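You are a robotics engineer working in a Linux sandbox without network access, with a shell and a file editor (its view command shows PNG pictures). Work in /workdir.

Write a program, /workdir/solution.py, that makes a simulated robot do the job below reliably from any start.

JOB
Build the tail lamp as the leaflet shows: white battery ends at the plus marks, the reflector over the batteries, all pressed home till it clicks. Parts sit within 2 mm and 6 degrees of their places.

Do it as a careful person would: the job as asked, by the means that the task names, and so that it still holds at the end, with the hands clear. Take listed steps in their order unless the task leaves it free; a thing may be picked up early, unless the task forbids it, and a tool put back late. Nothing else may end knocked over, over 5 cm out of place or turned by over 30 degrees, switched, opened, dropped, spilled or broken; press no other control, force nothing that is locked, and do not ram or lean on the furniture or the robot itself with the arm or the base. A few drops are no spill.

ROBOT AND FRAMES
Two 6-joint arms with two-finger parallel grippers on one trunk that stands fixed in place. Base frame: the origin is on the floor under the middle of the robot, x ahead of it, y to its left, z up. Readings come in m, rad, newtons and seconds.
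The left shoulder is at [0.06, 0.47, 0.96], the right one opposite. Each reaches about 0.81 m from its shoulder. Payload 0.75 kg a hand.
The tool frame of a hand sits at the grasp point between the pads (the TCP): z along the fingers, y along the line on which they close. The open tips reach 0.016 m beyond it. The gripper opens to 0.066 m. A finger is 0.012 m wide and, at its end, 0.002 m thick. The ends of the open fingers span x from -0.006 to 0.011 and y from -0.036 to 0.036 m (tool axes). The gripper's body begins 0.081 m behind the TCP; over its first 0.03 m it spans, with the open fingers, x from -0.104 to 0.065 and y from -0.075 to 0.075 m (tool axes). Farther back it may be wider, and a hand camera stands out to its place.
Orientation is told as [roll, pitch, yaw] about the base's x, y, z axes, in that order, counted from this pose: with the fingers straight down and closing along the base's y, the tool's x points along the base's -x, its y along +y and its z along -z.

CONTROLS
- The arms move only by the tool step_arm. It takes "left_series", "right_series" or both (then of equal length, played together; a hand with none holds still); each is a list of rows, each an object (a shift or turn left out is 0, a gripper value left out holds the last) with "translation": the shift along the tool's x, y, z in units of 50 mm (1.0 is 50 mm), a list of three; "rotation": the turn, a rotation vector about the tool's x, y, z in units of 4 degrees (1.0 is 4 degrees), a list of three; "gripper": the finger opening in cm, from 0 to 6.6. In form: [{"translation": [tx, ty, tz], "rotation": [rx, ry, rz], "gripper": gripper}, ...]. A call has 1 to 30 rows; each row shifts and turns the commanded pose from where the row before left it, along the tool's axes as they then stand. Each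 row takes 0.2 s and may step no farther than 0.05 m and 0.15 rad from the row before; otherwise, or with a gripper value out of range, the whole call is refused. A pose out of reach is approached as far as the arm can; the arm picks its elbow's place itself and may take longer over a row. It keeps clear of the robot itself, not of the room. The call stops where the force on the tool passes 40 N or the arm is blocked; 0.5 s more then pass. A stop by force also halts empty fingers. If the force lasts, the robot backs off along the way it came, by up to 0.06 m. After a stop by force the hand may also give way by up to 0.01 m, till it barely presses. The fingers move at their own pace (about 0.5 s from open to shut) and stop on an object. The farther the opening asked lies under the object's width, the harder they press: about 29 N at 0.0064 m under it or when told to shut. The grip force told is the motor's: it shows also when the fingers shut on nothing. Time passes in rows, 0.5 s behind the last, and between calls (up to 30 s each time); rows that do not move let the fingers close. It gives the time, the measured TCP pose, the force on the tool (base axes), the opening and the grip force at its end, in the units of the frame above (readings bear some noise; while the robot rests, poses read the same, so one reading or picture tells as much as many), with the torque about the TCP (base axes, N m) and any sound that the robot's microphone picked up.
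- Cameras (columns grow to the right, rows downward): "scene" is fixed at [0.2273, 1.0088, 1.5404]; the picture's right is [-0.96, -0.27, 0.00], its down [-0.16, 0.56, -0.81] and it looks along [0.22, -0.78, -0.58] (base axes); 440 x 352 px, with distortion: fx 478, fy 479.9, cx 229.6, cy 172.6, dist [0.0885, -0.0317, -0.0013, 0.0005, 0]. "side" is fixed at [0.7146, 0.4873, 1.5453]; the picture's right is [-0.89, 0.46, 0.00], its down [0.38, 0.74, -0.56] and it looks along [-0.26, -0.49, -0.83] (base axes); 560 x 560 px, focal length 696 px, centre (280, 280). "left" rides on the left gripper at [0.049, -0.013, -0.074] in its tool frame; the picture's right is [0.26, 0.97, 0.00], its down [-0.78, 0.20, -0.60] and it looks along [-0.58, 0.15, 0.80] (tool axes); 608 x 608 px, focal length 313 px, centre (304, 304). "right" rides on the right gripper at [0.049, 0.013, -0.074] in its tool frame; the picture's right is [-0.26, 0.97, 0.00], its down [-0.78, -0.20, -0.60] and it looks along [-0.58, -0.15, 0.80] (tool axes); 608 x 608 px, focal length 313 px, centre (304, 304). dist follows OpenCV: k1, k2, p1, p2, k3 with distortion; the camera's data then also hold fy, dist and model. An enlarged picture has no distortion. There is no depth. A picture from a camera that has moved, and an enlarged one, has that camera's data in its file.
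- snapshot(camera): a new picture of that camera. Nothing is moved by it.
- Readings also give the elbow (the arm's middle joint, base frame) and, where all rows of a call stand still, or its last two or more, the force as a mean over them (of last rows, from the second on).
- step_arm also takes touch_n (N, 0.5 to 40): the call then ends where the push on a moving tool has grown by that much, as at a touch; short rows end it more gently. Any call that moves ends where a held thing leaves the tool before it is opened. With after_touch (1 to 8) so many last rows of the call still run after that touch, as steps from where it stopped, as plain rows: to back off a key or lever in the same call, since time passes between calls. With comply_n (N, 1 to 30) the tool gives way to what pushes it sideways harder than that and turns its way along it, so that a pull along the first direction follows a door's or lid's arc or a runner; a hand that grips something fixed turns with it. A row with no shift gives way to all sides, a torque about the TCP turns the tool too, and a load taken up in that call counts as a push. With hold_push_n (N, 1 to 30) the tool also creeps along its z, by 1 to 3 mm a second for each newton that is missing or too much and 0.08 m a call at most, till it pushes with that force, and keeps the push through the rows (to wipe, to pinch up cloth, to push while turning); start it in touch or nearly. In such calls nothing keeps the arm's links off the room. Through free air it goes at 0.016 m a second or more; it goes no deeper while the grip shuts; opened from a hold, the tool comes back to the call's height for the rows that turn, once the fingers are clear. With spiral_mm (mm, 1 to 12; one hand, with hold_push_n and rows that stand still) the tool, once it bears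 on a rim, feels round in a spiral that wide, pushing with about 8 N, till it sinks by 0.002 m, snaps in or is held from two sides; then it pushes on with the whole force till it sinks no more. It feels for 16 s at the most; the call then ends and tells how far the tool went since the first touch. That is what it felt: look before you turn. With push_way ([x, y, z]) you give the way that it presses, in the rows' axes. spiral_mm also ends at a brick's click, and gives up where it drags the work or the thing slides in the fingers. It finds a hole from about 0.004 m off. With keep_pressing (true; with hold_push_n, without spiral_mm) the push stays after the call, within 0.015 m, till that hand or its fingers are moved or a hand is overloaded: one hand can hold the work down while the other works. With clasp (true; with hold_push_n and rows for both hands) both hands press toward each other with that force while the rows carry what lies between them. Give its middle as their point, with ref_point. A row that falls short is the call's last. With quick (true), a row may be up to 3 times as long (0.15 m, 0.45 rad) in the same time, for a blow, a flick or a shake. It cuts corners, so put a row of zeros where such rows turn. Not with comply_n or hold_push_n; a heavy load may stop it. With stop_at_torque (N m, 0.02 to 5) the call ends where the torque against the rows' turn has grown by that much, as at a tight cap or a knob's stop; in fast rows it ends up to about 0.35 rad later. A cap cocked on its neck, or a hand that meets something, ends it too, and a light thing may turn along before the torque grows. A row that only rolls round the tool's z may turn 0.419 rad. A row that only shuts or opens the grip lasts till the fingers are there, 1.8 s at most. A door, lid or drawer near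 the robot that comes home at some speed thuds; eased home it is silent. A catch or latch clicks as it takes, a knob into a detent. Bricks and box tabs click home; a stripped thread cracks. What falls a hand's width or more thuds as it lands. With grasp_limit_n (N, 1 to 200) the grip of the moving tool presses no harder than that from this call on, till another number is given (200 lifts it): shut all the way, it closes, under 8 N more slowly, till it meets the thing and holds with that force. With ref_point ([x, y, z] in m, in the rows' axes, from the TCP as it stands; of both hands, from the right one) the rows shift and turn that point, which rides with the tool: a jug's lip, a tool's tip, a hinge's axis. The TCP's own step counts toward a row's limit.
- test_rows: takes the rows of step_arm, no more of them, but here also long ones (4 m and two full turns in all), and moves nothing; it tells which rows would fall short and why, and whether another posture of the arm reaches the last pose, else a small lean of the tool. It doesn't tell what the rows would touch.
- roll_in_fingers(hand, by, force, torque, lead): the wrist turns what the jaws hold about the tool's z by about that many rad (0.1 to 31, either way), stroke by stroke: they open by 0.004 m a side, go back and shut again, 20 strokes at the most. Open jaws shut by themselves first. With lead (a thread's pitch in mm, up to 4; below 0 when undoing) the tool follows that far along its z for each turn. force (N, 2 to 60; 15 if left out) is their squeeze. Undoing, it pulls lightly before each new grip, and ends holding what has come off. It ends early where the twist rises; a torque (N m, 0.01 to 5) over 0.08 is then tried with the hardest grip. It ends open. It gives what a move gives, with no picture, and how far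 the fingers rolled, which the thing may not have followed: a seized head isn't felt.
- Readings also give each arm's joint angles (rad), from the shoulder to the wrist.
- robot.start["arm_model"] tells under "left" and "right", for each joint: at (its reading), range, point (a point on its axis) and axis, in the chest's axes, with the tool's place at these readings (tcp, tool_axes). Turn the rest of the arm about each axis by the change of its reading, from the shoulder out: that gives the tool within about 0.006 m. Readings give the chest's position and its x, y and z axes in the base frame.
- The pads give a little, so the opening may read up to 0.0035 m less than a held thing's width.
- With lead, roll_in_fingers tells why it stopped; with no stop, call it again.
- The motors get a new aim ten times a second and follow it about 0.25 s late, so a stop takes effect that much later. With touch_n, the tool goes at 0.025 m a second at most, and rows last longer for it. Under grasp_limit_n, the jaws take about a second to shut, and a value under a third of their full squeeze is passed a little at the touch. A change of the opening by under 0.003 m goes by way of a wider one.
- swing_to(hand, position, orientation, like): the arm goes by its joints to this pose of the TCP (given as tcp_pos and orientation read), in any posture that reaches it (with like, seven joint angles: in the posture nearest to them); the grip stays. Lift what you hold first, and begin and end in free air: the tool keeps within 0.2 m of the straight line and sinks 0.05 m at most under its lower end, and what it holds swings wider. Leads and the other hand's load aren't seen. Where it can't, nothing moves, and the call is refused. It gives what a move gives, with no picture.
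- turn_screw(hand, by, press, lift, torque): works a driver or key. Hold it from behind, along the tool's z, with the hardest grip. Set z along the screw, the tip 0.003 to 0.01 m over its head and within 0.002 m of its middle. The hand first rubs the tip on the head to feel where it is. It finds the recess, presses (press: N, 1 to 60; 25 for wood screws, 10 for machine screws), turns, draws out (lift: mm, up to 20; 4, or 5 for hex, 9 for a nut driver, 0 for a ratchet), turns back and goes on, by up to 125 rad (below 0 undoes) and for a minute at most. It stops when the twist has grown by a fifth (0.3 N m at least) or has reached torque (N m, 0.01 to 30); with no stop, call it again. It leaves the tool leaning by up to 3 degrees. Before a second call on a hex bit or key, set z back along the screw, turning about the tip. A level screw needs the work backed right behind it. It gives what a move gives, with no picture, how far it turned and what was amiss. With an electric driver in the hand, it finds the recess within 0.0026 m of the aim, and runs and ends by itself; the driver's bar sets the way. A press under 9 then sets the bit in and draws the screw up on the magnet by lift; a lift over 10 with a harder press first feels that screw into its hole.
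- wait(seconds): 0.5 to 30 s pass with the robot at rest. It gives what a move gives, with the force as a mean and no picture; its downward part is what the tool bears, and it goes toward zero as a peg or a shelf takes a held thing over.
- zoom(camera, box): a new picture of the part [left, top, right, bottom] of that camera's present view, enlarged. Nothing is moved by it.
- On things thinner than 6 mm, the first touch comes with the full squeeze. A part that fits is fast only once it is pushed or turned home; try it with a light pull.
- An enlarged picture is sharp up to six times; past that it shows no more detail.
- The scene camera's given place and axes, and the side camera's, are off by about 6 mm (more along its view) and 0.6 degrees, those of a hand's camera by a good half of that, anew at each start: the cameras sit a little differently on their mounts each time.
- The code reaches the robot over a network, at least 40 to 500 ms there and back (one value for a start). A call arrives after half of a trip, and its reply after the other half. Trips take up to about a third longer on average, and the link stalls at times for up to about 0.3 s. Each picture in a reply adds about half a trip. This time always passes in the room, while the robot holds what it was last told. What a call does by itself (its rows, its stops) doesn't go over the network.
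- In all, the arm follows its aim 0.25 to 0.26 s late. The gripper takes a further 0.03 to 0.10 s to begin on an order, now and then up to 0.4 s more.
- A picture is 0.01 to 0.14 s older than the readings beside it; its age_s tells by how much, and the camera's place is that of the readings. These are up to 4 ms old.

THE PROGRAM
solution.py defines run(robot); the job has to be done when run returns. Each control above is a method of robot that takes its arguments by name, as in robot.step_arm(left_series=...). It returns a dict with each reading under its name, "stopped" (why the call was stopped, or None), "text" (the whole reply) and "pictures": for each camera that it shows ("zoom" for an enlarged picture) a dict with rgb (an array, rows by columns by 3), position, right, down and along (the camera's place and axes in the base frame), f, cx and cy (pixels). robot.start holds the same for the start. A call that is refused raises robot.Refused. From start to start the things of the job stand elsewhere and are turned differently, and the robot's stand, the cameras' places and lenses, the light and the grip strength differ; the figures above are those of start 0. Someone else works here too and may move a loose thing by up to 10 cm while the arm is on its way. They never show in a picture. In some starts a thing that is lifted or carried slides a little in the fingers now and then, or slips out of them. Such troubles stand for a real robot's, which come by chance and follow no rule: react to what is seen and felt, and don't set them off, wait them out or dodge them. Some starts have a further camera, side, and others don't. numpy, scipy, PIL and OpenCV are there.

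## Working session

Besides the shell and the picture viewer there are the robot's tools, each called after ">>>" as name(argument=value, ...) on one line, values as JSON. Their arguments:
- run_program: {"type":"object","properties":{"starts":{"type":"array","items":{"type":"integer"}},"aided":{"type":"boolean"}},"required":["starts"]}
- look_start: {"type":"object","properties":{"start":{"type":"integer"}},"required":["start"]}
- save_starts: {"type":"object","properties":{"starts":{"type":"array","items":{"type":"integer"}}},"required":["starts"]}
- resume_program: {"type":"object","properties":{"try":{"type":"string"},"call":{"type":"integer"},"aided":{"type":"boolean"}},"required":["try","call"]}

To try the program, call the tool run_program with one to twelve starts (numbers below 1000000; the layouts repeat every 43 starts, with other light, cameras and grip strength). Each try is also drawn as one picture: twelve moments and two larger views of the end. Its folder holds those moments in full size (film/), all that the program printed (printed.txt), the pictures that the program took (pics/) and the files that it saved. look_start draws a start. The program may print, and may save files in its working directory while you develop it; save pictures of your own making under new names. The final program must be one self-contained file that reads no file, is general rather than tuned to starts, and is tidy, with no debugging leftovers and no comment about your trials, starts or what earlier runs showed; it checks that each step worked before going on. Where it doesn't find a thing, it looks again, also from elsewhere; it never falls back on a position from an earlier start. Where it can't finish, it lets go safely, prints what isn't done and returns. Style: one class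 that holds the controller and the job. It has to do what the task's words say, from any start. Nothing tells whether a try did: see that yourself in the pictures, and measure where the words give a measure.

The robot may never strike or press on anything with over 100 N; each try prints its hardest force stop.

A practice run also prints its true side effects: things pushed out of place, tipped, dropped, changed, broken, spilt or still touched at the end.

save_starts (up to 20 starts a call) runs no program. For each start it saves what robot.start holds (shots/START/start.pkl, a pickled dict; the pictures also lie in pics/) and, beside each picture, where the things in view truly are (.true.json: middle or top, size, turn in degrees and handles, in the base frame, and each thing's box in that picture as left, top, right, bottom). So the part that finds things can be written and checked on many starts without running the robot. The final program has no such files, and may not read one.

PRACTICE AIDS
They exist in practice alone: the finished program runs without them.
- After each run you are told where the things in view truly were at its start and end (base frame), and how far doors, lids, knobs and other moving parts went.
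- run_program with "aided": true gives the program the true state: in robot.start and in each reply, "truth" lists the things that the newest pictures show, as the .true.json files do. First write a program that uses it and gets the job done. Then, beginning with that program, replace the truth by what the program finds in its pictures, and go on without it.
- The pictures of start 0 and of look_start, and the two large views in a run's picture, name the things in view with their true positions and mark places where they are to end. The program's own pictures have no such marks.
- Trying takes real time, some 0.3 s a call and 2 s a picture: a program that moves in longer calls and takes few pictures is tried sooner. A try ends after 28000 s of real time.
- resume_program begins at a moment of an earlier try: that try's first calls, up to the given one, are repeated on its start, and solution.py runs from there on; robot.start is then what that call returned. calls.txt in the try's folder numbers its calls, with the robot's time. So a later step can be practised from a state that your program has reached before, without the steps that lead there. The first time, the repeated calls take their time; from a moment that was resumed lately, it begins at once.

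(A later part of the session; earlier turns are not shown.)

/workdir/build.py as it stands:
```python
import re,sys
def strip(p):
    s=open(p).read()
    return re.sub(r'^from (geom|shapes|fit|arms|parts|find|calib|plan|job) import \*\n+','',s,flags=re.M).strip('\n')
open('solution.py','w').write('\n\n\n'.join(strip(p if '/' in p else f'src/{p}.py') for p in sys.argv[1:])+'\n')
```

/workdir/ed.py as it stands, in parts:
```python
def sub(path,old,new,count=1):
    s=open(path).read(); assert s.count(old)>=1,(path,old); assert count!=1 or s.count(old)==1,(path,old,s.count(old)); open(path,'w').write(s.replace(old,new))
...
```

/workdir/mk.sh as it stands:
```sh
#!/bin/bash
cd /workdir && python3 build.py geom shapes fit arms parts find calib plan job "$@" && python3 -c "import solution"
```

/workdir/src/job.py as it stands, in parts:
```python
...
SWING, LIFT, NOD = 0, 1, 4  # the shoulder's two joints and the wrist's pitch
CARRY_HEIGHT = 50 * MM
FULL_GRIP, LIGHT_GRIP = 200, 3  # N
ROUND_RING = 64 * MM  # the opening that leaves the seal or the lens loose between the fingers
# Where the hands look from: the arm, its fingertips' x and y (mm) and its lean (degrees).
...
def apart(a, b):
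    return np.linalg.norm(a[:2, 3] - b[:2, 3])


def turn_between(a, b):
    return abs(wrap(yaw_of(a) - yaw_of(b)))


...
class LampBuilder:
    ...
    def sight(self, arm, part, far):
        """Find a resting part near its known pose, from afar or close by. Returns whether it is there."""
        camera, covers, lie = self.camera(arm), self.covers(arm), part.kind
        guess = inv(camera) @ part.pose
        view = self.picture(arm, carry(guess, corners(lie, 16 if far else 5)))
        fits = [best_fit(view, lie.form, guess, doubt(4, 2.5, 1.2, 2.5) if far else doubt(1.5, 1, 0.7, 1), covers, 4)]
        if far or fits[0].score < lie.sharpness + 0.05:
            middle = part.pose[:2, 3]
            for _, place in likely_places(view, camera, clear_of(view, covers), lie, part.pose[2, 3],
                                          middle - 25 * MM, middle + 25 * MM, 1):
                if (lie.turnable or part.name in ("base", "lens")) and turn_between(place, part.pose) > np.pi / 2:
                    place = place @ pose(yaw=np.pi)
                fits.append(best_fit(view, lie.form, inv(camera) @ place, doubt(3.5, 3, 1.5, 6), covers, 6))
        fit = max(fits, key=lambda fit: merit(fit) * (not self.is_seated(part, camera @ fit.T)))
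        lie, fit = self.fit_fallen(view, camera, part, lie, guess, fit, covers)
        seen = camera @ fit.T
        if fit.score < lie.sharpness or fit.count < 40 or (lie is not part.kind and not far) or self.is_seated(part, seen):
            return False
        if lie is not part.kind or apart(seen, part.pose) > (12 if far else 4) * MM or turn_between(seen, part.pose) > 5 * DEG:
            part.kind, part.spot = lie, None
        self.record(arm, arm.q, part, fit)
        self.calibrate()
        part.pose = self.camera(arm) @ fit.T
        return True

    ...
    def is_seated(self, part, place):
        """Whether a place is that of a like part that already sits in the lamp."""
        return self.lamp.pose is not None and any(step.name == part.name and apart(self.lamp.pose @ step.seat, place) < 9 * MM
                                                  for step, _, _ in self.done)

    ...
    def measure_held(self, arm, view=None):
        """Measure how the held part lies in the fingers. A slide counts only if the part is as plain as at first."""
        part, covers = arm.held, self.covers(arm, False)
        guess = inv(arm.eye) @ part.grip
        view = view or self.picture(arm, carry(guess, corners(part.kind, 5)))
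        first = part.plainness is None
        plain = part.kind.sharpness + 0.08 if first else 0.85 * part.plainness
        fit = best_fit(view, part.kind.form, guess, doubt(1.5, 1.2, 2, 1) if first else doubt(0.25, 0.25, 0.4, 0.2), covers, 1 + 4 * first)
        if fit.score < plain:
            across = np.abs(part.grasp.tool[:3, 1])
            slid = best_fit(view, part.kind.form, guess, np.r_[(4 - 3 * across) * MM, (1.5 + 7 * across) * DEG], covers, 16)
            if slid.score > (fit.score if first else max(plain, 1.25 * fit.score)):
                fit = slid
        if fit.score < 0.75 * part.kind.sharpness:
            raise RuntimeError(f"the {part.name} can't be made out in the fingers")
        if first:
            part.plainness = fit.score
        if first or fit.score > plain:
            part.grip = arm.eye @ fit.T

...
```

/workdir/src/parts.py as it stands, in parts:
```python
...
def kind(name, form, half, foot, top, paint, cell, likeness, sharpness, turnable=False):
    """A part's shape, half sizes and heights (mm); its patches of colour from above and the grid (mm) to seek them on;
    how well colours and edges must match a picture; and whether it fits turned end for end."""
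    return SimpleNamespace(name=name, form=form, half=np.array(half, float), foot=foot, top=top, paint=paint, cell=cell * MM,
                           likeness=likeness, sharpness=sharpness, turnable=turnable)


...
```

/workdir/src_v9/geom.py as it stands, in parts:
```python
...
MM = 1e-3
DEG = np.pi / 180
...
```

View /workdir/v/a.png

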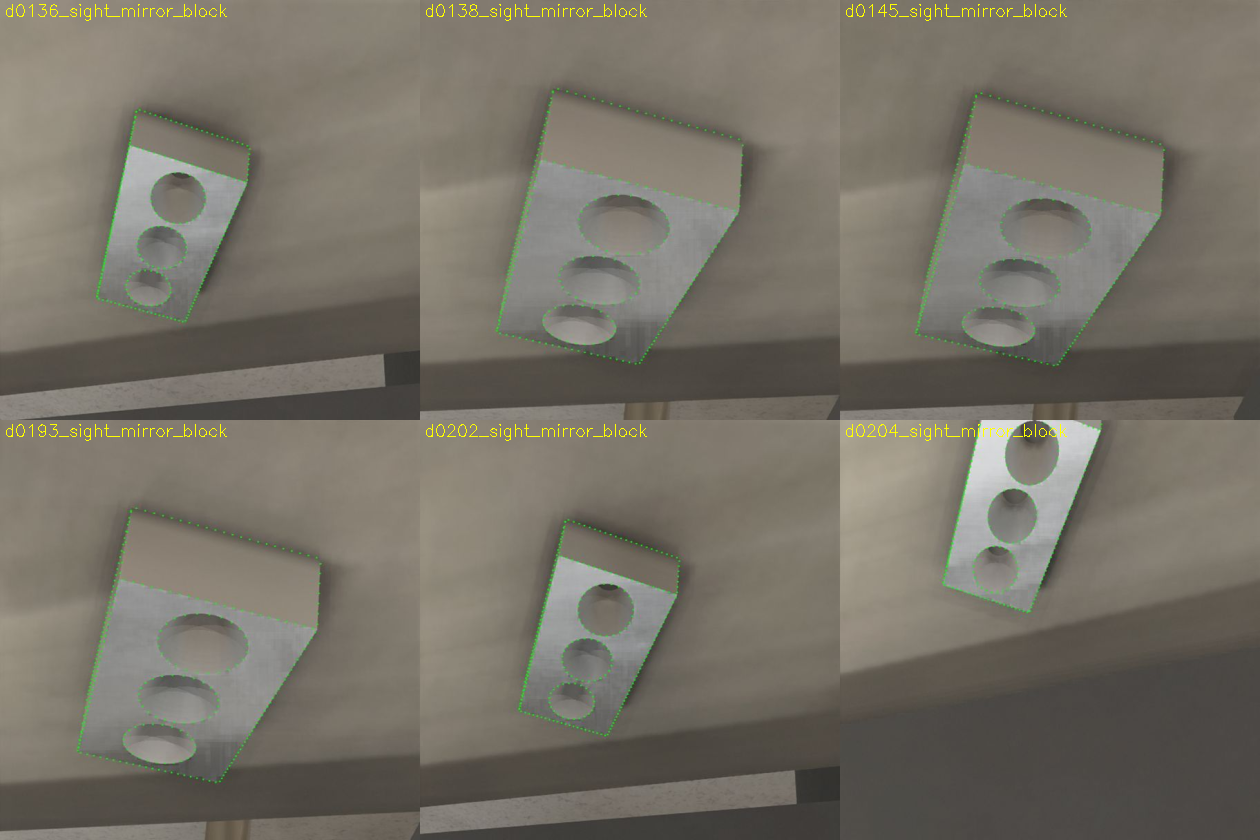

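```bash
cd /workdir; grep -h "LOOSE" runs/03[2-4]*/log.txt | sed 's/\[[^]]*\]//g' | awk '{print $3,$4,$5,$6}' | sort | head -20; echo; grep -h "LOOSE" runs/03[2-4]*/log.txt | wc -l; grep -n "seat_seen\|locate" exp/log.py; grep -h "seat_seen mirror\|seen mirror" runs/03[0-4]*/log.txt | sed 's/\[[^]]*\]//g' | head -70
```

```text
0.10/227 mirror block 
0.14/236 mirror block 
0.17/229 mirror block 
0.17/270 mirror block 
0.18/270 mirror block 
0.30/227 mirror block 
0.61/243 lens  
0.63/246 lens  
0.68/244 seal  
0.68/244 seal  
0.68/244 seal  
0.68/247 lens  
0.68/270 lens  
0.69/270 lens  
0.70/270 lens  
0.71/244 lens  
0.71/246 seal  
0.71/248 seal  
0.71/270 lens  
0.71/270 lens  

79
89:hook('seat_seen',after=lambda b,r,arm,part,step,h:say('  seat_seen',fits_text('seating'),'OFF',r if r is None or isinstance(r,str) else twist(inv(step.seat)@r)/SC))
```

```bash
cd /workdir; for s in 99 100; do echo == $s; grep -B3 -A1 "Trouble" runs/034_start$s/log.txt | cut -c1-220; done; cat exp/log.py | head -150
```

```text
== 99
  76  put_down (417 325 739.5 -40°)
  78   held 0.47/1412[-0.  0. -0. -0.  0. -0.] width 57.1
  79    home raised 1 [-3.7  2.4 -2.8  0.3  1.   0.2] q3 2.18
Trouble: the base is not in the fingers.
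  81    grip 56.7 -> 56.9
--
 114 MOVE battery left x0 yaw180 lean-0 heel0 w14 from (313 -24 758.4 -57°) to None clock 211.3
 117   sight base far False 0.04/1466[ 3.3  0.6  1.3  1.   0.3 -2.1] 0.17/1586[-3.1  3.2  1.1  0.1  0.1  4.6] 0.17/1586[-0.   0.  -0.   0.   0.1  0. ] (418 320 739.9 -41°)
 119   sight base far False 0.04/1423[-3.2  1.4 -1.7 -0.5 -0.4  0.8] 0.14/1448[-5.1 -0.2 -5.1 -0.5 -0.5  4.5] 0.13/1401[-1.3  1.8  5.1 -1.4  2.1 -0.5] (418 320 739.9 -41°)
Trouble: the base is not where it was.
 121    grip 74.0 -> 66.0
--
 238   cmp 0.60/337[ 0.  -0.   0.  -0.1 -0.1  0. ] 0.38/689[-0.1 -0.2 -0.1  0.1  0.  -0.1] REL [-0.4 -0.4 18.1 -0.6 -0.1 -0.2]
 244    home raised 5 [-0.9 -0.   0.1  0.3  0.4 -0. ] q3 1.94
 244  FIT_IN raised seated False clock 511.9
Trouble: the circuit board is not in the fingers.
 246    grip 7.5 -> 6.9
== 100
  35 MOVE battery right x0 yaw180 lean-0 heel0 w14 from (335 -96 753.5 95°) to None clock 42.7
  37   sight base far False 0.13/1569[-3.5 -0.6 -0.4  0.2  0.4 -0.3] 0.18/1438[-4.   1.4 -0.2 -0.  -0.7  1.5] (428 -37 735.4 107°)
  39   sight base far False 0.13/1553[-4.6 -0.9 -0.6  0.3 -0.1 -0.1] 0.18/1544[ 5.6  1.1 -1.2 -0.5 -0.2  1.5] (428 -37 735.4 107°)
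Trouble: the base is not where it was.
  41    grip 74.1 -> 66.1
--
 153   held 0.43/1177[ 0.  -0.  -0.2 -0.  -0.   0.1] width 57.0
 153  put_down (416 14 737.0 100°)
      [call 154 heard None stopped stopped in row 11 (right hand): the held thing left the tool; the commanded pose is now the measured one ]
Trouble: the base is not in the fingers.
 156    grip 30.0 -> 30.1
--
 232   held 0.61/320[-0.1  0.1 -0.2  0.2  0.2  0.2] width 36.8
      [call 233 heard None stopped stopped in row 16 (left hand): the held thing left the tool; the commanded pose is now the measured one ]
 233  FIT_IN raised seated False clock 514.0
Trouble: the circuit board is not in the fingers.
 235    grip 30.0 -> 30.1
import pickle,time,traceback
np.set_printoptions(precision=1,suppress=True,linewidth=200)
SC=np.array([MM]*3+[DEG]*3)
NAMES={'lamp base':'base','red lens':'lens','white seal':'seal','circuit board':'circuit board','red reflector':'reflector','mirror block':'mirror block','green battery':'battery'}
D=SimpleNamespace(n=0,fits=[],clock=0,truth={},pic=0,save=True,limit=750,raw=[],b=None)
def draw(view,items,gam=0.65):
    im=np.ascontiguousarray((255*(view.rgb[...,::-1]/255.)**gam).astype('uint8'))
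    cols=[(0,255,0),(255,0,255),(255,255,0),(0,255,255),(255,0,0)]
    for k,it in enumerate(items):
        rows,_=visible_edges(view,it[0],it[1],it[2])
        for u in project(view,carry(it[1],rows[:,:3])):
            cv2.circle(im,(int(u[0]*16),int(u[1]*16)),9,cols[k%5],-1,cv2.LINE_AA,4)
    return im
class Counted:
    def __init__(s,robot): s.r=robot; s.start=robot.start; s.Refused=robot.Refused
    def __getattr__(s,k):
        f=getattr(s.r,k)
        def g(**a):
            D.n+=1
            if D.n>D.limit: raise SystemError('call limit')
            r=f(**a); D.clock=r.get('clock',D.clock); D.reply=r
            if r.get('truth'): D.truth=r['truth']
            for key in r:
                if 'out of reach' in key: print('      [call',D.n,'SHORT',r[key],']')
            if r.get('heard') or r.get('stopped'): print('      [call',D.n,'heard',r.get('heard'),'stopped',r.get('stopped'),']')
            return r
        return g
_best_fit=best_fit
def best_fit(view,form,guess,spread,covers=(),tries=1):
    f=_best_fit(view,form,guess,spread,covers,tries); D.fits.append((view,form,f,covers,guess)); return f
def P(T): return 'None' if T is None else '(%.0f %.0f %.1f %.0f°)'%(*(T[:3,3]*1000),yaw_of(T)/DEG)
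def fits_text(tag,save=True):
    out=' '.join('%.2f/%d%s'%(f.score,f.count,twist(inv(g)@f.T)/SC) for v,form,f,c,g in D.fits)
    if D.fits and save and D.save:
        v=D.fits[-1][0]; best={}
        for vv,form,f,c,g in D.fits:
            if vv is v and (id(form) not in best or merit(f)>merit(best[id(form)][0])): best[id(form)]=(f,form,c)
        cv2.imwrite(f'd{D.n:04d}_{tag}.jpg'.replace(' ','_'),draw(v,[(form,f.T,c) for f,form,c in best.values()]),[1,80])
    D.fits.clear(); return out
def hook(name,before=None,after=None):
    old=getattr(LampBuilder,name)
    def new(self,*a,**k):
        if before: before(self,*a,**k)
        r='raised'
        try:
            r=old(self,*a,**k); return r
        finally:
            if after: after(self,r,*a,**k)
    setattr(LampBuilder,name,new)
def say(*a): print(f'{D.n:4d}',*a)
def gtext(g): return 'x%.0f yaw%.0f lean%.0f heel%.0f w%.0f'%(g.point[0,3]/MM,yaw_of(g.tool)/DEG,np.degrees(np.arcsin(-g.tool[2,0])),np.degrees(np.arcsin(g.tool[2,1])),g.width/MM)
hook('find_fingertips',after=lambda b,r,arm,v:say(' eye',arm.name,fits_text('eye',False)))
hook('candidates',after=lambda b,r,arm,v,part,lenient:(lambda t:D.fits.clear() or (t and say('  cand',part.name,t[:200],'|',' '.join('%s%s%.2f/%.2f'%(c.kind.name[:4],P(c.pose),c.worth,c.fit.score) for c in r if r!='raised'))))(' '.join('%.2f/%d'%(x[2].score,x[2].count) for x in D.fits)))
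hook('survey',before=lambda b:setattr(D,'missing',[p for p in b.parts if p.pose is None]),after=lambda b,r:D.missing and say('SURVEY',' '.join(p.kind.name+P(p.pose) for p in D.missing),'table %.1f'%(b.table/MM),'clock',D.clock))
hook('next_move',after=lambda b,r:r!='raised' and r and say('MOVE',r[0].name,r[1].name,gtext(r[2]),'from',P(r[3]),'to',P(r[4]),'clock',D.clock))
hook('sight',after=lambda b,r,arm,part,far:say('  sight',part.kind.name,'far' if far else 'near',r,fits_text('sight_'+part.name),P(part.pose)))
def _mh(b,r,arm,view=None):
    if view is None: say('  held',fits_text('held'),'width %.1f'%(arm.width/MM))
hook('measure_held',after=_mh)
def _cmp(b,r,arm,far=False):
    rel=twist(inv(b.lamp.pose@b.steps[0].seat)@b.tool(arm)@arm.held.grip)/SC if arm.held and b.lamp.pose is not None else None
    say('  cmp',fits_text('cmp'),'REL',rel)
hook('compare',after=_cmp)
def _home(b,r,arm,goal,point,tol,tries=10,joints=None):
    if D.n>D.n0: say('   home',r,D.n-D.n0,b.miss_of(arm,goal,point)[0]/SC,'q3 %.2f'%arm.q[2])
hook('home_in',before=lambda b,*a:setattr(D,'n0',D.n),after=_home)
hook('grip',after=lambda b,r,arm,o,*a:say('   grip %.1f -> %.1f'%(o/MM,arm.width/MM)))
def _bd(b,r,arm,force,point):
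    say('   bear',force,'z %.1f'%((b.tool(arm)@point)[2,3]/MM),np.array(D.reply[arm.name+'_force']))
hook('bear_down',after=_bd)
hook('lower',after=lambda b,r,arm,step,*a:arm.held and say('  lowered',b.off_seat(arm,step)))
def _lie(b,r,arm,part,step):
    sc=' '.join('%.2f'%x[2].score for x in D.fits)+' '+str([k for k in ('hooked','level') if r!='raised' and getattr(r,k)]); fits_text('lie')
    if part.pose is None: return say('  LIE lost',sc)
    say('  LIE',part.name,twist(inv(b.lamp.pose@step.seat)@part.pose)/SC,'tip',carry(inv(b.lamp.pose)@b.tool(arm),TIP)/MM,sc,P(b.lamp.pose))
hook('lie_of',after=_lie)
hook('shove',before=lambda b,arm,*s:setattr(D,'tip0',carry(inv(b.lamp.pose)@b.tool(arm),TIP)/MM),after=lambda b,r,arm,*s:say('     shove',np.array(s).ravel(),'from',D.tip0,'to',carry(inv(b.lamp.pose)@b.tool(arm),TIP)/MM))
hook('push_ring',after=lambda b,r,arm,part,step,end:say('  PUSH',r,end))
_shows=shows_seal
def shows_seal(view,T,covers):
    r=_shows(view,T,covers); say('  shows_seal',r); return r
hook('leave_lamp',before=lambda b,*a:D.fits.clear(),after=lambda b,r,*a:say('  left lamp',r,fits_text('well')))
hook('holds_fast',after=lambda b,r,*a:say('  holds_fast',r,fits_text('fast')))
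hook('check_loose_parts',before=lambda b,a:D.fits.clear(),after=lambda b,r,a:say('  LOOSE',fits_text('loose'),b.steps[0].name))
hook('take_back',before=lambda b,n:say('TAKE_BACK',n))
hook('turning_move',after=lambda b,r,p:say('TURN',p.kind.name,r and r!='raised' and (r[1].name,gtext(r[2]),r[2].fits,P(r[3]),P(r[4]))))
hook('best_push',after=lambda b,r,arm,part,step,end:say('   best_push',end,'%.2f'%r[0],gtext(r[1])))
hook('put_down',before=lambda b,arm,place:say(' put_down',P(place)))
hook('seat_seen',after=lambda b,r,arm,part,step,h:say('  seat_seen',fits_text('seating'),'OFF',r if r is None or isinstance(r,str) else twist(inv(step.seat)@r)/SC))
hook('fit_in',after=lambda b,r,*a:say(' FIT_IN',r,'seated',b.seated is not None,'clock',D.clock))
hook('draw_nearer',before=lambda b,arm,part,pull,end:say('PULL',part.name,arm.name,gtext(pull),P(part.pose),P(end)))
def _rel(b,arm):
    return twist(inv(b.lamp.pose@b.steps[0].seat)@b.tool(arm)@arm.held.grip)/SC if arm.held and b.lamp.pose is not None and b.steps else None
def _fo(b,r,arm,path,opening=None,speed=25*MM,touching=False):
    if arm.held and b.steps and touching and speed<=3*MM and b.lamp.pose is not None and abs(_rel(b,arm)[0])<15: say('      rel',_rel(b,arm),'F',np.array(D.reply[arm.name+'_force']),'want',(path[-1]-D.q0)*1e3,'got',(arm.q-D.q0)*1e3)
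    elif not arm.held and touching: say('      tip',carry(b.tool(arm),TIP)/MM,'F',np.array(D.reply[arm.name+'_force']))
hook('follow',before=lambda b,arm,*a,**k:setattr(D,'q0',arm.q.copy()),after=_fo)
hook('widen_ground',after=lambda b,r,l:say('GROUND',b.ground.min(0)/MM,b.ground.max(0)/MM))
hook('drive',before=lambda b,arm,*a,**k:setattr(D,'pre',(arm.aim.copy(),arm.q.copy())),after=lambda b,r,arm,aims,*a,**k:D.raw.append((D.n,arm.index,D.pre,np.array(aims),arm.q.copy(),arm.lag.copy(),D.reply[arm.name+'_force'],D.reply[arm.name+'_wrist_torque'])))
def run(robot):
    import sys; out=sys.stdout; sys.stdout=open('log.txt','w',buffering=1)
    b=D.b=LampBuilder(Counted(robot))
    try: b.build()
    except Exception: print(traceback.format_exc())
    say('END clock',D.clock)
    pickle.dump((robot.start['arm_model'],D.raw),open('raw.pkl','wb'))
    sys.stdout.close(); sys.stdout=out
    print(''.join([l for l in open('log.txt') if l.startswith(('Giving','Not done','The lamp','Traceback'))]),'troubles',open('log.txt').read().count('Trouble'))
```

```bash
cd /workdir; cat > sc2.py <<'E'
import re,glob,collections
import numpy as np
d=collections.defaultdict(list)
for f in sorted(glob.glob('runs/0[23]*_start*/log.txt')):
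    n=int(f.split('/')[1][:3])
    if n<26: continue
    for l in open(f):
        m=re.match(r'\s*\d+\s+MOVE (.*?) (left|right)',l)
        if m: cur=m[1]
        if ' seat_seen ' in l:
            s=[float(x) for x in re.findall(r'(\d\.\d\d)/\d+\[',l)]
            if len(s)>=4:
                ok='None' not in l
                s=s[-5:-1] if ok else s[-4:]
                d[(cur,ok,'part')].append((max(s[1:4]),f.split('/')[1]))
                d[(cur,ok,'body')].append((s[0],f.split('/')[1]))
for k in sorted(d):
    v=sorted(d[k]); a=np.array([x[0] for x in v])
    print(k,len(a),'pct',np.percentile(a,[0,2,10,50,90,100]).round(2), v[:8])
E
python3 sc2.py; cat ed.py
```

```text
('mirror block', False, 'body') 3 pct [0.42 0.42 0.42 0.42 0.43 0.43] [(0.42, '033_start1'), (0.42, '033_start1'), (0.43, '034_start1')]
('mirror block', False, 'part') 3 pct [0.26 0.27 0.29 0.4  0.64 0.7 ] [(0.26, '033_start1'), (0.4, '034_start1'), (0.7, '033_start1')]
('mirror block', True, 'body') 182 pct [0.33 0.35 0.4  0.45 0.51 0.55] [(0.33, '033_start98'), (0.34, '026_start0'), (0.35, '026_start14'), (0.35, '026_start18'), (0.35, '030_start55'), (0.36, '030_start57'), (0.36, '033_start1'), (0.37, '032_start72')]
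('mirror block', True, 'part') 182 pct [0.54 0.6  0.63 0.74 0.83 0.86] [(0.54, '026_start14'), (0.55, '030_start57'), (0.57, '032_start7'), (0.6, '026_start2'), (0.6, '030_start61'), (0.6, '032_start72'), (0.6, '032_start73'), (0.61, '026_start0')]
('seal', False, 'body') 60 pct [0.38 0.39 0.41 0.46 0.53 0.55] [(0.38, '027_start20'), (0.39, '032_start91'), (0.39, '033_start6'), (0.4, '026_start18'), (0.41, '027_start21'), (0.41, '027_start22'), (0.41, '030_start66'), (0.42, '029_start47')]
('seal', False, 'part') 60 pct [0.49 0.67 0.69 0.73 0.76 0.77] [(0.49, '027_start21'), (0.67, '031_start49'), (0.68, '028_start28'), (0.68, '030_start56'), (0.68, '033_start1'), (0.68, '034_start100'), (0.69, '032_start70'), (0.69, '033_start6')]
('seal', True, 'body') 89 pct [0.38 0.41 0.44 0.5  0.54 0.57] [(0.38, '027_start20'), (0.4, '026_start18'), (0.41, '033_start7'), (0.42, '026_start0'), (0.42, '026_start2'), (0.44, '026_start14'), (0.44, '029_start53'), (0.44, '030_start65')]
('seal', True, 'part') 89 pct [0.69 0.7  0.72 0.74 0.76 0.8 ] [(0.69, '030_start65'), (0.7, '026_start14'), (0.7, '026_start15'), (0.7, '027_start20'), (0.7, '027_start22'), (0.71, '029_start53'), (0.71, '030_start59'), (0.71, '032_start6')]
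def sub(path,old,new,count=1):
    s=open(path).read(); assert s.count(old)>=1,(path,old); assert count!=1 or s.count(old)==1,(path,old,s.count(old)); open(path,'w').write(s.replace(old,new))
A='src/arms.py'; P='src/plan.py'; J='src/job.py'; L='exp/log.py'; K='src/parts.py'; F='src/find.py'
```

```bash
cd /workdir; cp -r src src_v10; python3 - <<'E'
from ed import *
sub(J,'''        if fit.score < lie.sharpness or fit.count < 40 or (lie is not part.kind and not far) or self.is_seated(part, seen):
            return False
        if lie is not part.kind or apart(seen, part.pose) > (12 if far else 4) * MM or turn_between(seen, part.pose) > 5 * DEG:
            part.kind, part.spot = lie, None
''','''        unmoved = lie is part.kind and apart(seen, part.pose) < (12 if far else 4) * MM and turn_between(seen, part.pose) < 5 * DEG
        least = min(lie.sharpness, CONFIRMING) if unmoved and not (far and part.fallen) else lie.sharpness
        if fit.score < least or fit.count < 40 or (lie is not part.kind and not far) or self.is_seated(part, seen):
            return False
        if not unmoved:
            part.kind, part.spot = lie, None
''')
sub(J,'''        if fit.score < 0.75 * part.kind.sharpness:''','''        if fit.score < 0.75 * min(part.kind.sharpness, CONFIRMING):''')
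sub(J,'''CARRY_HEIGHT = 50 * MM
''','''CARRY_HEIGHT = 50 * MM
CONFIRMING = 0.3  # a match of edges that will do where a part shows just as expected
''')
E
./mk.sh exp/log.py
```

```text
(no output)
```

>>> run_program(starts=[101,107,108,109,110,111,112,113,114,115,116,117])

```text
start 101: the program ran to its end; ended at 727 s after 310 calls; force stops 0; side effects: none; picture: runs/035_start101/film.png
truly, at the start (base frame, m): lamp base middle [0.293, -0.008, 0.749], turned -94.0 degrees; mirror block middle [0.203, 0.148, 0.745], turned -122.0 degrees; white seal middle [0.429, 0.146, 0.759], turned -88.0 degrees; green battery middle [0.291, -0.128, 0.757], turned -109.0 degrees; green battery middle [0.334, -0.143, 0.757], turned 71.0 degrees; circuit board middle [0.344, 0.177, 0.763], turned -88.0 degrees; red lens middle [0.457, -0.048, 0.753], turned -122.0 degrees; red reflector middle [0.346, 0.113, 0.761], turned -88.0 degrees; ribbed board middle [0.393, 0.145, 0.749], turned -88.0 degrees; ribbed board middle [0.313, -0.136, 0.748], turned -109.0 degrees; dome nut middle [0.476, 0.333, 0.756], turned -90.0 degrees; leaflet middle [0.686, 0.06, 0.873], turned -100.0 degrees; amber reflector middle [0.58, 0.333, 0.78], turned 0.0 degrees; pedal end plate middle [0.526, 0.365, 0.759], turned -90.0 degrees; dome nut middle [0.476, 0.397, 0.756], turned -90.0 degrees; peg board middle [0.558, 0.365, 0.752], turned -90.0 degrees
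truly, at the end (base frame, m): lamp base middle [0.284, -0.014, 0.749], turned -95.0 degrees; mirror block middle [0.281, -0.048, 0.759], turned -95.0 degrees; white seal middle [0.284, -0.014, 0.746], turned -95.0 degrees; green battery middle [0.299, 0.008, 0.754], turned -94.0 degrees; green battery middle [0.273, 0.01, 0.754], turned -95.0 degrees; circuit board middle [0.282, -0.042, 0.757], turned -95.0 degrees; red lens middle [0.284, -0.014, 0.761], turned -95.0 degrees; red reflector middle [0.287, 0.012, 0.775], turned -95.0 degrees; dome nut middle [0.476, 0.397, 0.756], turned -90.0 degrees; dust cap middle [0.448, 0.52, 0.75], turned -90.0 degrees; dome nut middle [0.476, 0.333, 0.756], turned -90.0 degrees; ribbed board middle [0.313, -0.136, 0.748], turned -109.0 degrees; pedal end plate middle [0.526, 0.365, 0.759], turned -90.0 degrees; ribbed board middle [0.393, 0.145, 0.749], turned -88.0 degrees; amber reflector middle [0.58, 0.397, 0.78], turned 0.0 degrees; peg board middle [0.558, 0.365, 0.752], turned -90.0 degrees
The lamp is built.
 troubles 0

start 107: the program ran to its end; ended at 951 s after 463 calls; force stops 0; side effects: none; picture: runs/035_start107/film.png
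truly, at the start (base frame, m): lamp base middle [0.533, -0.105, 0.749], turned -176.0 degrees; mirror block middle [0.419, -0.01, 0.745], turned -94.0 degrees; white seal middle [0.528, 0.125, 0.759], turned -115.0 degrees; green battery middle [0.428, -0.222, 0.757], turned -71.0 degrees; green battery middle [0.471, -0.207, 0.757], turned 109.0 degrees; circuit board middle [0.465, 0.191, 0.763], turned -115.0 degrees; red lens middle [0.608, -0.227, 0.753], turned -72.0 degrees; red reflector middle [0.439, 0.133, 0.761], turned -115.0 degrees; ribbed board middle [0.45, -0.215, 0.748], turned -71.0 degrees; ribbed board middle [0.495, 0.14, 0.749], turned -115.0 degrees; dome nut middle [0.576, 0.283, 0.756], turned -90.0 degrees; dome nut middle [0.576, 0.347, 0.756], turned -90.0 degrees; pedal end plate middle [0.626, 0.315, 0.759], turned -90.0 degrees
truly, at the end (base frame, m): lamp base middle [0.422, -0.013, 0.749], turned -80.0 degrees; mirror block middle [0.429, -0.047, 0.759], turned 100.0 degrees; white seal middle [0.423, -0.013, 0.746], turned -80.0 degrees; green battery middle [0.431, 0.012, 0.755], turned -80.0 degrees; green battery middle [0.406, 0.007, 0.754], turned -79.0 degrees; circuit board middle [0.427, -0.042, 0.757], turned -80.0 degrees; red lens middle [0.422, -0.013, 0.761], turned -80.0 degrees; red reflector middle [0.418, 0.013, 0.775], turned -80.0 degrees; ribbed board middle [0.447, -0.216, 0.748], turned -71.0 degrees; dust cap middle [0.548, 0.47, 0.75], turned -90.0 degrees; dome nut middle [0.576, 0.347, 0.756], turned -90.0 degrees; dome nut middle [0.576, 0.283, 0.756], turned -90.0 degrees; ribbed board middle [0.495, 0.14, 0.749], turned -115.0 degrees; pedal end plate middle [0.626, 0.315, 0.759], turned -90.0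 degrees
The lamp is built.
 troubles 0

start 108: the program ran to its end; ended at 640 s after 327 calls; force stops 0; side effects: none; picture: runs/035_start108/film.png
truly, at the start (base frame, m): lamp base middle [0.61, -0.211, 0.749], turned -88.0 degrees; mirror block middle [0.522, -0.099, 0.745], turned -29.0 degrees; white seal middle [0.491, 0.035, 0.759], turned -79.0 degrees; green battery middle [0.321, -0.188, 0.757], turned -109.0 degrees; green battery middle [0.363, -0.203, 0.757], turned 71.0 degrees; circuit board middle [0.402, 0.052, 0.763], turned -79.0 degrees; red lens middle [0.528, -0.21, 0.753], turned -90.0 degrees; red reflector middle [0.414, -0.01, 0.761], turned -79.0 degrees; ribbed board middle [0.455, 0.028, 0.749], turned -79.0 degrees; ribbed board middle [0.342, -0.196, 0.748], turned -109.0 degrees; dome nut middle [0.576, 0.283, 0.756], turned -90.0 degrees
truly, at the end (base frame, m): lamp base middle [0.321, -0.029, 0.749], turned -86.0 degrees; mirror block middle [0.324, -0.064, 0.759], turned 94.0 degrees; white seal middle [0.32, -0.029, 0.746], turned -85.0 degrees; green battery middle [0.306, -0.007, 0.754], turned -86.0 degrees; green battery middle [0.332, -0.005, 0.754], turned -84.0 degrees; circuit board middle [0.323, -0.058, 0.757], turned -86.0 degrees; red lens middle [0.321, -0.029, 0.761], turned -86.0 degrees; red reflector middle [0.319, -0.003, 0.775], turned -86.0 degrees; ribbed board middle [0.345, -0.196, 0.748], turned -109.0 degrees; dust cap middle [0.548, 0.47, 0.75], turned -90.0 degrees; dome nut middle [0.576, 0.347, 0.756], turned -90.0 degrees; dome nut middle [0.576, 0.283, 0.756], turned -90.0 degrees; pedal end plate middle [0.626, 0.315, 0.759], turned -90.0 degrees
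The lamp is built.
 troubles 0

start 109: the program ran to its end; ended at 786 s after 382 calls; force stops 0; side effects: none; picture: runs/035_start109/film.png
truly, at the start (base frame, m): lamp base middle [0.547, -0.031, 0.749], turned 148.0 degrees; mirror block middle [0.527, 0.151, 0.745], turned 159.0 degrees; white seal middle [0.408, 0.02, 0.759], turned -106.0 degrees; green battery middle [0.419, -0.176, 0.757], turned -86.0 degrees; green battery middle [0.464, -0.173, 0.757], turned 94.0 degrees; circuit board middle [0.337, 0.076, 0.763], turned -106.0 degrees; red lens middle [0.609, -0.169, 0.753], turned 88.0 degrees; red reflector middle [0.319, 0.014, 0.761], turned -106.0 degrees; ribbed board middle [0.373, 0.03, 0.749], turned -106.0 degrees; ribbed board middle [0.441, -0.175, 0.748], turned -86.0 degrees; dome nut middle [0.576, 0.333, 0.756], turned -90.0 degrees
truly, at the end (base frame, m): lamp base middle [0.336, -0.086, 0.749], turned 98.0 degrees; mirror block middle [0.331, -0.052, 0.759], turned 98.0 degrees; white seal middle [0.336, -0.086, 0.746], turned -82.0 degrees; green battery middle [0.327, -0.11, 0.754], turned 98.0 degrees; green battery middle [0.352, -0.107, 0.755], turned 99.0 degrees; circuit board middle [0.332, -0.057, 0.757], turned 98.0 degrees; red lens middle [0.336, -0.086, 0.761], turned 98.0 degrees; red reflector middle [0.34, -0.112, 0.775], turned -82.0 degrees; ribbed board middle [0.441, -0.175, 0.748], turned -86.0 degrees; dust cap middle [0.548, 0.52, 0.75], turned -90.0 degrees; dome nut middle [0.576, 0.397, 0.756], turned -90.0 degrees; dome nut middle [0.576, 0.333, 0.756], turned -90.0 degrees; pedal end plate middle [0.626, 0.365, 0.759], turned -90.0 degrees; ribbed board middle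 [0.374, 0.036, 0.749], turned -106.0 degrees
The lamp is built.
 troubles 0

start 110: the program ran to its end; ended at 561 s after 305 calls; force stops 0; side effects: none; picture: runs/035_start110/film.png
truly, at the start (base frame, m): lamp base middle [0.421, 0.083, 0.749], turned -125.0 degrees; mirror block middle [0.298, 0.139, 0.745], turned 43.0 degrees; white seal middle [0.458, 0.248, 0.759], turned -87.0 degrees; green battery middle [0.322, -0.059, 0.757], turned -101.0 degrees; green battery middle [0.366, -0.068, 0.757], turned 79.0 degrees; circuit board middle [0.373, 0.278, 0.763], turned -87.0 degrees; red lens middle [0.542, 0.002, 0.753], turned -86.0 degrees; red reflector middle [0.376, 0.214, 0.761], turned -87.0 degrees; ribbed board middle [0.422, 0.246, 0.749], turned -87.0 degrees; ribbed board middle [0.344, -0.064, 0.748], turned -101.0 degrees; dome nut middle [0.576, 0.433, 0.756], turned -90.0 degrees; dome nut middle [0.576, 0.497, 0.756], turned -90.0 degrees; pedal end plate middle [0.626, 0.465, 0.759], turned -90.0 degrees; amber reflector middle [0.68, 0.433, 0.78], turned 0.0 degrees; peg board middle [0.658, 0.465, 0.752], turned -90.0 degrees; leaflet middle [0.764, 0.154, 0.873], turned -107.0 degrees
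truly, at the end (base frame, m): lamp base middle [0.41, 0.075, 0.749], turned -122.0 degrees; mirror block middle [0.392, 0.046, 0.759], turned 58.0 degrees; white seal middle [0.41, 0.075, 0.746], turned -122.0 degrees; green battery middle [0.411, 0.102, 0.754], turned -123.0 degrees; green battery middle [0.433, 0.088, 0.754], turned -122.0 degrees; circuit board middle [0.395, 0.051, 0.757], turned -122.0 degrees; red lens middle [0.41, 0.075, 0.761], turned -122.0 degrees; red reflector middle [0.424, 0.097, 0.775], turned -122.0 degrees; ribbed board middle [0.422, 0.246, 0.749], turned -87.0 degrees; dome nut middle [0.576, 0.433, 0.756], turned -90.0 degrees; dome nut middle [0.576, 0.497, 0.756], turned -90.0 degrees; ribbed board middle [0.344, -0.064, 0.748], turned -101.0 degrees; dust cap middle [0.548, 0.62, 0.75], turned -90.0 degrees; pedal end plate middle [0.626, 0.465, 0.759], turned -90.0 degrees
The lamp is built.
 troubles 0

start 111: the program ran to its end; ended at 884 s after 368 calls; force stops 0; side effects: none; picture: runs/035_start111/film.png
truly, at the start (base frame, m): lamp base middle [0.369, 0.063, 0.749], turned 2.0 degrees; mirror block middle [0.424, -0.059, 0.745], turned -12.0 degrees; white seal middle [0.432, 0.27, 0.759], turned -79.0 degrees; green battery middle [0.309, -0.073, 0.757], turned -76.0 degrees; green battery middle [0.353, -0.062, 0.757], turned 104.0 degrees; circuit board middle [0.344, 0.288, 0.763], turned -79.0 degrees; red lens middle [0.528, -0.049, 0.753], turned 114.0 degrees; red reflector middle [0.355, 0.225, 0.761], turned -79.0 degrees; ribbed board middle [0.331, -0.068, 0.748], turned -76.0 degrees; ribbed board middle [0.397, 0.263, 0.749], turned -79.0 degrees; dome nut middle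 [0.526, 0.433, 0.756], turned -90.0 degrees; amber reflector middle [0.63, 0.433, 0.78], turned 0.0 degrees; pedal end plate middle [0.576, 0.465, 0.759], turned -90.0 degrees; dome nut middle [0.526, 0.497, 0.756], turned -90.0 degrees; peg board middle [0.608, 0.465, 0.752], turned -90.0 degrees; amber reflector middle [0.63, 0.497, 0.78], turned 0.0 degrees
truly, at the end (base frame, m): lamp base middle [0.373, 0.062, 0.749], turned 3.0 degrees; mirror block middle [0.408, 0.064, 0.759], turned 3.0 degrees; white seal middle [0.373, 0.062, 0.746], turned 3.0 degrees; green battery middle [0.349, 0.074, 0.754], turned 4.0 degrees; green battery middle [0.351, 0.048, 0.754], turned 4.0 degrees; circuit board middle [0.402, 0.063, 0.757], turned 3.0 degrees; red lens middle [0.373, 0.062, 0.761], turned 2.0 degrees; red reflector middle [0.347, 0.061, 0.775], turned -177.0 degrees; ribbed board middle [0.397, 0.263, 0.749], turned -79.0 degrees; dome nut middle [0.526, 0.433, 0.756], turned -90.0 degrees; dome nut middle [0.526, 0.497, 0.756], turned -90.0 degrees; pedal end plate middle [0.576, 0.465, 0.759], turned -90.0 degrees; dust cap middle [0.498, 0.62, 0.75], turned -90.0 degrees; ribbed board middle [0.328, -0.068, 0.748], turned -76.0 degrees; amber reflector middle [0.63, 0.433, 0.78], turned 0.0 degrees; peg board middle [0.608, 0.465, 0.752], turned -90.0 degrees
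The lamp is built.
 troubles 2

start 112: the program ran to its end; ended at 649 s after 348 calls; force stops 0; side effects: none; picture: runs/035_start112/film.png
truly, at the start (base frame, m): lamp base middle [0.565, 0.141, 0.749], turned 65.0 degrees; mirror block middle [0.47, 0.081, 0.745], turned 64.0 degrees; white seal middle [0.436, 0.202, 0.759], turned -85.0 degrees; green battery middle [0.324, -0.045, 0.757], turned -61.0 degrees; green battery middle [0.363, -0.022, 0.757], turned 119.0 degrees; circuit board middle [0.349, 0.229, 0.763], turned -85.0 degrees; red lens middle [0.49, -0.088, 0.753], turned -180.0 degrees; red reflector middle [0.355, 0.165, 0.761], turned -85.0 degrees; ribbed board middle [0.344, -0.034, 0.748], turned -61.0 degrees; ribbed board middle [0.4, 0.199, 0.749], turned -85.0 degrees; dome nut middle [0.576, 0.433, 0.756], turned -90.0 degrees; dome nut middle [0.576, 0.497, 0.756], turned -90.0 degrees
truly, at the end (base frame, m): lamp base middle [0.373, 0.066, 0.749], turned -15.0 degrees; mirror block middle [0.407, 0.058, 0.759], turned -15.0 degrees; white seal middle [0.373, 0.067, 0.746], turned -15.0 degrees; green battery middle [0.354, 0.085, 0.755], turned -14.0 degrees; green battery middle [0.348, 0.06, 0.754], turned -15.0 degrees; circuit board middle [0.401, 0.059, 0.757], turned -15.0 degrees; red lens middle [0.373, 0.066, 0.761], turned -14.0 degrees; red reflector middle [0.348, 0.073, 0.775], turned -14.0 degrees; ribbed board middle [0.4, 0.199, 0.749], turned -85.0 degrees; dome nut middle [0.576, 0.433, 0.756], turned -90.0 degrees; dome nut middle [0.576, 0.497, 0.756], turned -90.0 degrees; dust cap middle [0.548, 0.62, 0.75], turned -90.0 degrees; ribbed board middle [0.343, -0.034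, 0.748], turned -61.0 degrees; pedal end plate middle [0.626, 0.465, 0.759], turned -90.0 degrees
The lamp is built.
 troubles 0

start 113: the program ran to its end; ended at 796 s after 385 calls; force stops 0; side effects: none; picture: runs/035_start113/film.png
truly, at the start (base frame, m): lamp base middle [0.44, -0.002, 0.749], turned 11.0 degrees; mirror block middle [0.532, -0.18, 0.745], turned 109.0 degrees; white seal middle [0.439, 0.163, 0.759], turned -75.0 degrees; green battery middle [0.379, -0.1, 0.757], turned -127.0 degrees; green battery middle [0.415, -0.128, 0.757], turned 53.0 degrees; circuit board middle [0.349, 0.175, 0.763], turned -75.0 degrees; red lens middle [0.561, 0.098, 0.753], turned -85.0 degrees; red reflector middle [0.365, 0.113, 0.761], turned -75.0 degrees; ribbed board middle [0.404, 0.154, 0.749], turned -75.0 degrees; ribbed board middle [0.397, -0.114, 0.748], turned -127.0 degrees; dome nut middle [0.576, 0.333, 0.756], turned -90.0 degrees; dome nut middle [0.576, 0.397, 0.756], turned -90.0 degrees; pedal end plate middle [0.626, 0.365, 0.759], turned -90.0 degrees; amber reflector middle [0.68, 0.333, 0.78], turned 0.0 degrees; peg board middle [0.658, 0.365, 0.752], turned -90.0 degrees
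truly, at the end (base frame, m): lamp base middle [0.368, -0.005, 0.749], turned -1.0 degrees; mirror block middle [0.403, -0.005, 0.759], turned 179.0 degrees; white seal middle [0.368, -0.005, 0.746], turned -1.0 degrees; green battery middle [0.345, -0.018, 0.755], turned -1.0 degrees; green battery middle [0.345, 0.008, 0.754], turned -2.0 degrees; circuit board middle [0.397, -0.005, 0.757], turned -1.0 degrees; red lens middle [0.368, -0.005, 0.761], turned 0.0 degrees; red reflector middle [0.342, -0.005, 0.775], turned 0.0 degrees; ribbed board middle [0.404, 0.154, 0.749], turned -75.0 degrees; dome nut middle [0.576, 0.397, 0.756], turned -90.0 degrees; dust cap middle [0.548, 0.52, 0.75], turned -90.0 degrees; dome nut middle [0.576, 0.333, 0.756], turned -90.0 degrees; ribbed board middle [0.401, -0.117, 0.748], turned -128.0 degrees; pedal end plate middle [0.626, 0.365, 0.759], turned -90.0 degrees
The lamp is built.
 troubles 1

start 114: the program ran to its end; ended at 727 s after 324 calls; force stops 0; side effects: none; picture: runs/035_start114/film.png
truly, at the start (base frame, m): lamp base middle [0.466, 0.012, 0.749], turned -95.0 degrees; mirror block middle [0.436, 0.339, 0.745], turned 83.0 degrees; white seal middle [0.481, 0.183, 0.759], turned -82.0 degrees; green battery middle [0.301, -0.048, 0.757], turned -64.0 degrees; green battery middle [0.342, -0.028, 0.757], turned 116.0 degrees; circuit board middle [0.393, 0.205, 0.763], turned -82.0 degrees; red lens middle [0.473, -0.133, 0.753], turned 77.0 degrees; red reflector middle [0.402, 0.141, 0.761], turned -82.0 degrees; ribbed board middle [0.445, 0.178, 0.749], turned -82.0 degrees; ribbed board middle [0.322, -0.038, 0.748], turned -64.0 degrees; leaflet middle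 [0.665, 0.044, 0.873], turned -96.0 degrees; pedal end plate middle [0.576, 0.415, 0.759], turned -90.0 degrees; amber reflector middle [0.63, 0.383, 0.78], turned 0.0 degrees
truly, at the end (base frame, m): lamp base middle [0.321, 0.086, 0.749], turned 39.0 degrees; mirror block middle [0.348, 0.108, 0.759], turned 40.0 degrees; white seal middle [0.321, 0.086, 0.746], turned -141.0 degrees; green battery middle [0.311, 0.062, 0.754], turned 39.0 degrees; green battery middle [0.294, 0.082, 0.754], turned 39.0 degrees; circuit board middle [0.343, 0.104, 0.757], turned 39.0 degrees; red lens middle [0.321, 0.086, 0.761], turned 39.0 degrees; red reflector middle [0.3, 0.07, 0.775], turned -140.0 degrees; dome nut middle [0.526, 0.383, 0.756], turned -90.0 degrees; dome nut middle [0.526, 0.447, 0.756], turned -90.0 degrees; ribbed board middle [0.447, 0.18, 0.749], turned -81.0 degrees; dust cap middle [0.498, 0.57, 0.75], turned -90.0 degrees; pedal end plate middle [0.576, 0.415, 0.759], turned -90.0 degrees; peg board middle [0.608, 0.415, 0.752], turned -90.0 degrees; amber reflector middle [0.63, 0.383, 0.78], turned 0.0 degrees; amber reflector middle [0.63, 0.447, 0.78], turned 0.0 degrees
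The lamp is built.
 troubles 0

start 115: the program ran to its end; ended at 893 s after 389 calls; force stops 0; side effects: none; picture: runs/035_start115/film.png
truly, at the start (base frame, m): lamp base middle [0.577, 0.016, 0.749], turned -72.0 degrees; mirror block middle [0.569, -0.171, 0.745], turned -66.0 degrees; white seal middle [0.467, 0.175, 0.759], turned -102.0 degrees; green battery middle [0.347, -0.151, 0.757], turned -94.0 degrees; green battery middle [0.392, -0.154, 0.757], turned 86.0 degrees; circuit board middle [0.391, 0.225, 0.763], turned -102.0 degrees; red lens middle [0.366, -0.037, 0.753], turned 27.0 degrees; red reflector middle [0.378, 0.162, 0.761], turned -102.0 degrees; ribbed board middle [0.432, 0.182, 0.749], turned -102.0 degrees; ribbed board middle [0.369, -0.153, 0.748], turned -94.0 degrees; dome nut middle [0.576, 0.333, 0.756], turned -90.0 degrees; dome nut middle [0.576, 0.397, 0.756], turned -90.0 degrees; pedal end plate middle [0.626, 0.365, 0.759], turned -90.0 degrees; amber reflector middle [0.68, 0.333, 0.78], turned 0.0 degrees; peg board middle [0.658, 0.365, 0.752], turned -90.0 degrees; amber reflector middle [0.68, 0.397, 0.78], turned 0.0 degrees
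truly, at the end (base frame, m): lamp base middle [0.37, 0.05, 0.749], turned 22.0 degrees; mirror block middle [0.402, 0.063, 0.759], turned 22.0 degrees; white seal middle [0.37, 0.05, 0.746], turned -158.0 degrees; green battery middle [0.353, 0.029, 0.754], turned 21.0 degrees; green battery middle [0.344, 0.053, 0.754], turned 21.0 degrees; circuit board middle [0.397, 0.06, 0.757], turned 21.0 degrees; red lens middle [0.37, 0.05, 0.761], turned 22.0 degrees; red reflector middle [0.346, 0.04, 0.775], turned -158.0 degrees; ribbed board middle [0.369, -0.153, 0.748], turned -94.0 degrees; ribbed board middle [0.431, 0.182, 0.749], turned -102.0 degrees; dust cap middle [0.548, 0.52, 0.75], turned -90.0 degrees; dome nut middle [0.576, 0.397, 0.756], turned -90.0 degrees; dome nut middle [0.576, 0.333, 0.756], turned -90.0 degrees; pedal end plate middle [0.626, 0.365, 0.759], turned -90.0 degrees
The lamp is built.
 troubles 1

start 116: the program ran to its end; ended at 623 s after 326 calls; force stops 0; side effects: none; picture: runs/035_start116/film.png
truly, at the start (base frame, m): lamp base middle [0.445, 0.015, 0.749], turned 176.0 degrees; mirror block middle [0.328, 0.04, 0.745], turned 38.0 degrees; white seal middle [0.518, 0.173, 0.759], turned -109.0 degrees; green battery middle [0.405, -0.106, 0.757], turned -117.0 degrees; green battery middle [0.446, -0.126, 0.757], turned 63.0 degrees; circuit board middle [0.45, 0.233, 0.763], turned -109.0 degrees; red lens middle [0.312, -0.095, 0.753], turned 90.0 degrees; red reflector middle [0.429, 0.172, 0.761], turned -109.0 degrees; ribbed board middle [0.426, -0.116, 0.748], turned -117.0 degrees; ribbed board middle [0.484, 0.185, 0.749], turned -109.0 degrees; dome nut middle [0.526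, 0.383, 0.756], turned -90.0 degrees; leaflet middle [0.736, 0.069, 0.873], turned -81.0 degrees; pedal end plate middle [0.576, 0.415, 0.759], turned -90.0 degrees; amber reflector middle [0.63, 0.383, 0.78], turned 0.0 degrees
truly, at the end (base frame, m): lamp base middle [0.408, 0.027, 0.749], turned 80.0 degrees; mirror block middle [0.414, 0.062, 0.759], turned 81.0 degrees; white seal middle [0.382, 0.03, 0.774], turned -100.0 degrees; green battery middle [0.391, 0.007, 0.754], turned 81.0 degrees; green battery middle [0.417, 0.003, 0.754], turned 82.0 degrees; circuit board middle [0.413, 0.056, 0.757], turned 80.0 degrees; red lens middle [0.312, -0.095, 0.753], turned 90.0 degrees; red reflector middle [0.429, 0.172, 0.761], turned -109.0 degrees; dome nut middle [0.526, 0.383, 0.756], turned -90.0 degrees; dome nut middle [0.526, 0.447, 0.756], turned -90.0 degrees; dust cap middle [0.498, 0.57, 0.75], turned -90.0 degrees; ribbed board middle [0.484, 0.185, 0.749], turned -109.0 degrees; pedal end plate middle [0.576, 0.415, 0.759], turned -90.0 degrees; ribbed board middle [0.426, -0.116, 0.748], turned -117.0 degrees; peg board middle [0.608, 0.415, 0.752], turned -90.0 degrees; amber reflector middle [0.63, 0.383, 0.78], turned 0.0 degrees
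Giving up: not found: seal.
Not done: seal, lens, reflector.
 troubles 1

start 117: the program ran to its end; ended at 648 s after 337 calls; force stops 0; side effects: none; picture: runs/035_start117/film.png
truly, at the start (base frame, m): lamp base middle [0.44, 0.07, 0.749], turned 18.0 degrees; mirror block middle [0.303, 0.236, 0.745], turned 93.0 degrees; white seal middle [0.509, 0.291, 0.759], turned -57.0 degrees; green battery middle [0.323, -0.041, 0.757], turned -111.0 degrees; green battery middle [0.366, -0.057, 0.757], turned 69.0 degrees; circuit board middle [0.42, 0.273, 0.763], turned -57.0 degrees; red lens middle [0.543, -0.07, 0.753], turned -132.0 degrees; red reflector middle [0.455, 0.22, 0.761], turned -57.0 degrees; ribbed board middle [0.479, 0.271, 0.749], turned -57.0 degrees; ribbed board middle [0.344, -0.049, 0.748], turned -111.0 degrees; dome nut middle [0.576, 0.433, 0.756], turned -90.0 degrees; dome nut middle [0.576, 0.497, 0.756], turned -90.0 degrees; pedal end plate middle [0.626, 0.465, 0.759], turned -90.0 degrees; amber reflector middle [0.68, 0.433, 0.78], turned 0.0 degrees; leaflet middle [0.778, 0.096, 0.873], turned -98.0 degrees
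truly, at the end (base frame, m): lamp base middle [0.304, 0.059, 0.749], turned -100.0 degrees; mirror block middle [0.298, 0.025, 0.759], turned 81.0 degrees; white seal middle [0.304, 0.059, 0.746], turned -100.0 degrees; green battery middle [0.295, 0.084, 0.755], turned -100.0 degrees; green battery middle [0.321, 0.079, 0.754], turned -101.0 degrees; circuit board middle [0.299, 0.03, 0.757], turned -99.0 degrees; red lens middle [0.304, 0.059, 0.761], turned -100.0 degrees; red reflector middle [0.308, 0.084, 0.775], turned -100.0 degrees; ribbed board middle [0.478, 0.271, 0.749], turned -57.0 degrees; dome nut middle [0.576, 0.433, 0.756], turned -90.0 degrees; dome nut middle [0.576, 0.497, 0.756], turned -90.0 degrees; ribbed board middle [0.345, -0.052, 0.748], turned -109.0 degrees; dust cap middle [0.548, 0.62, 0.75], turned -90.0 degrees; pedal end plate middle [0.626, 0.465, 0.759], turned -90.0 degrees
The lamp is built.
 troubles 1
```

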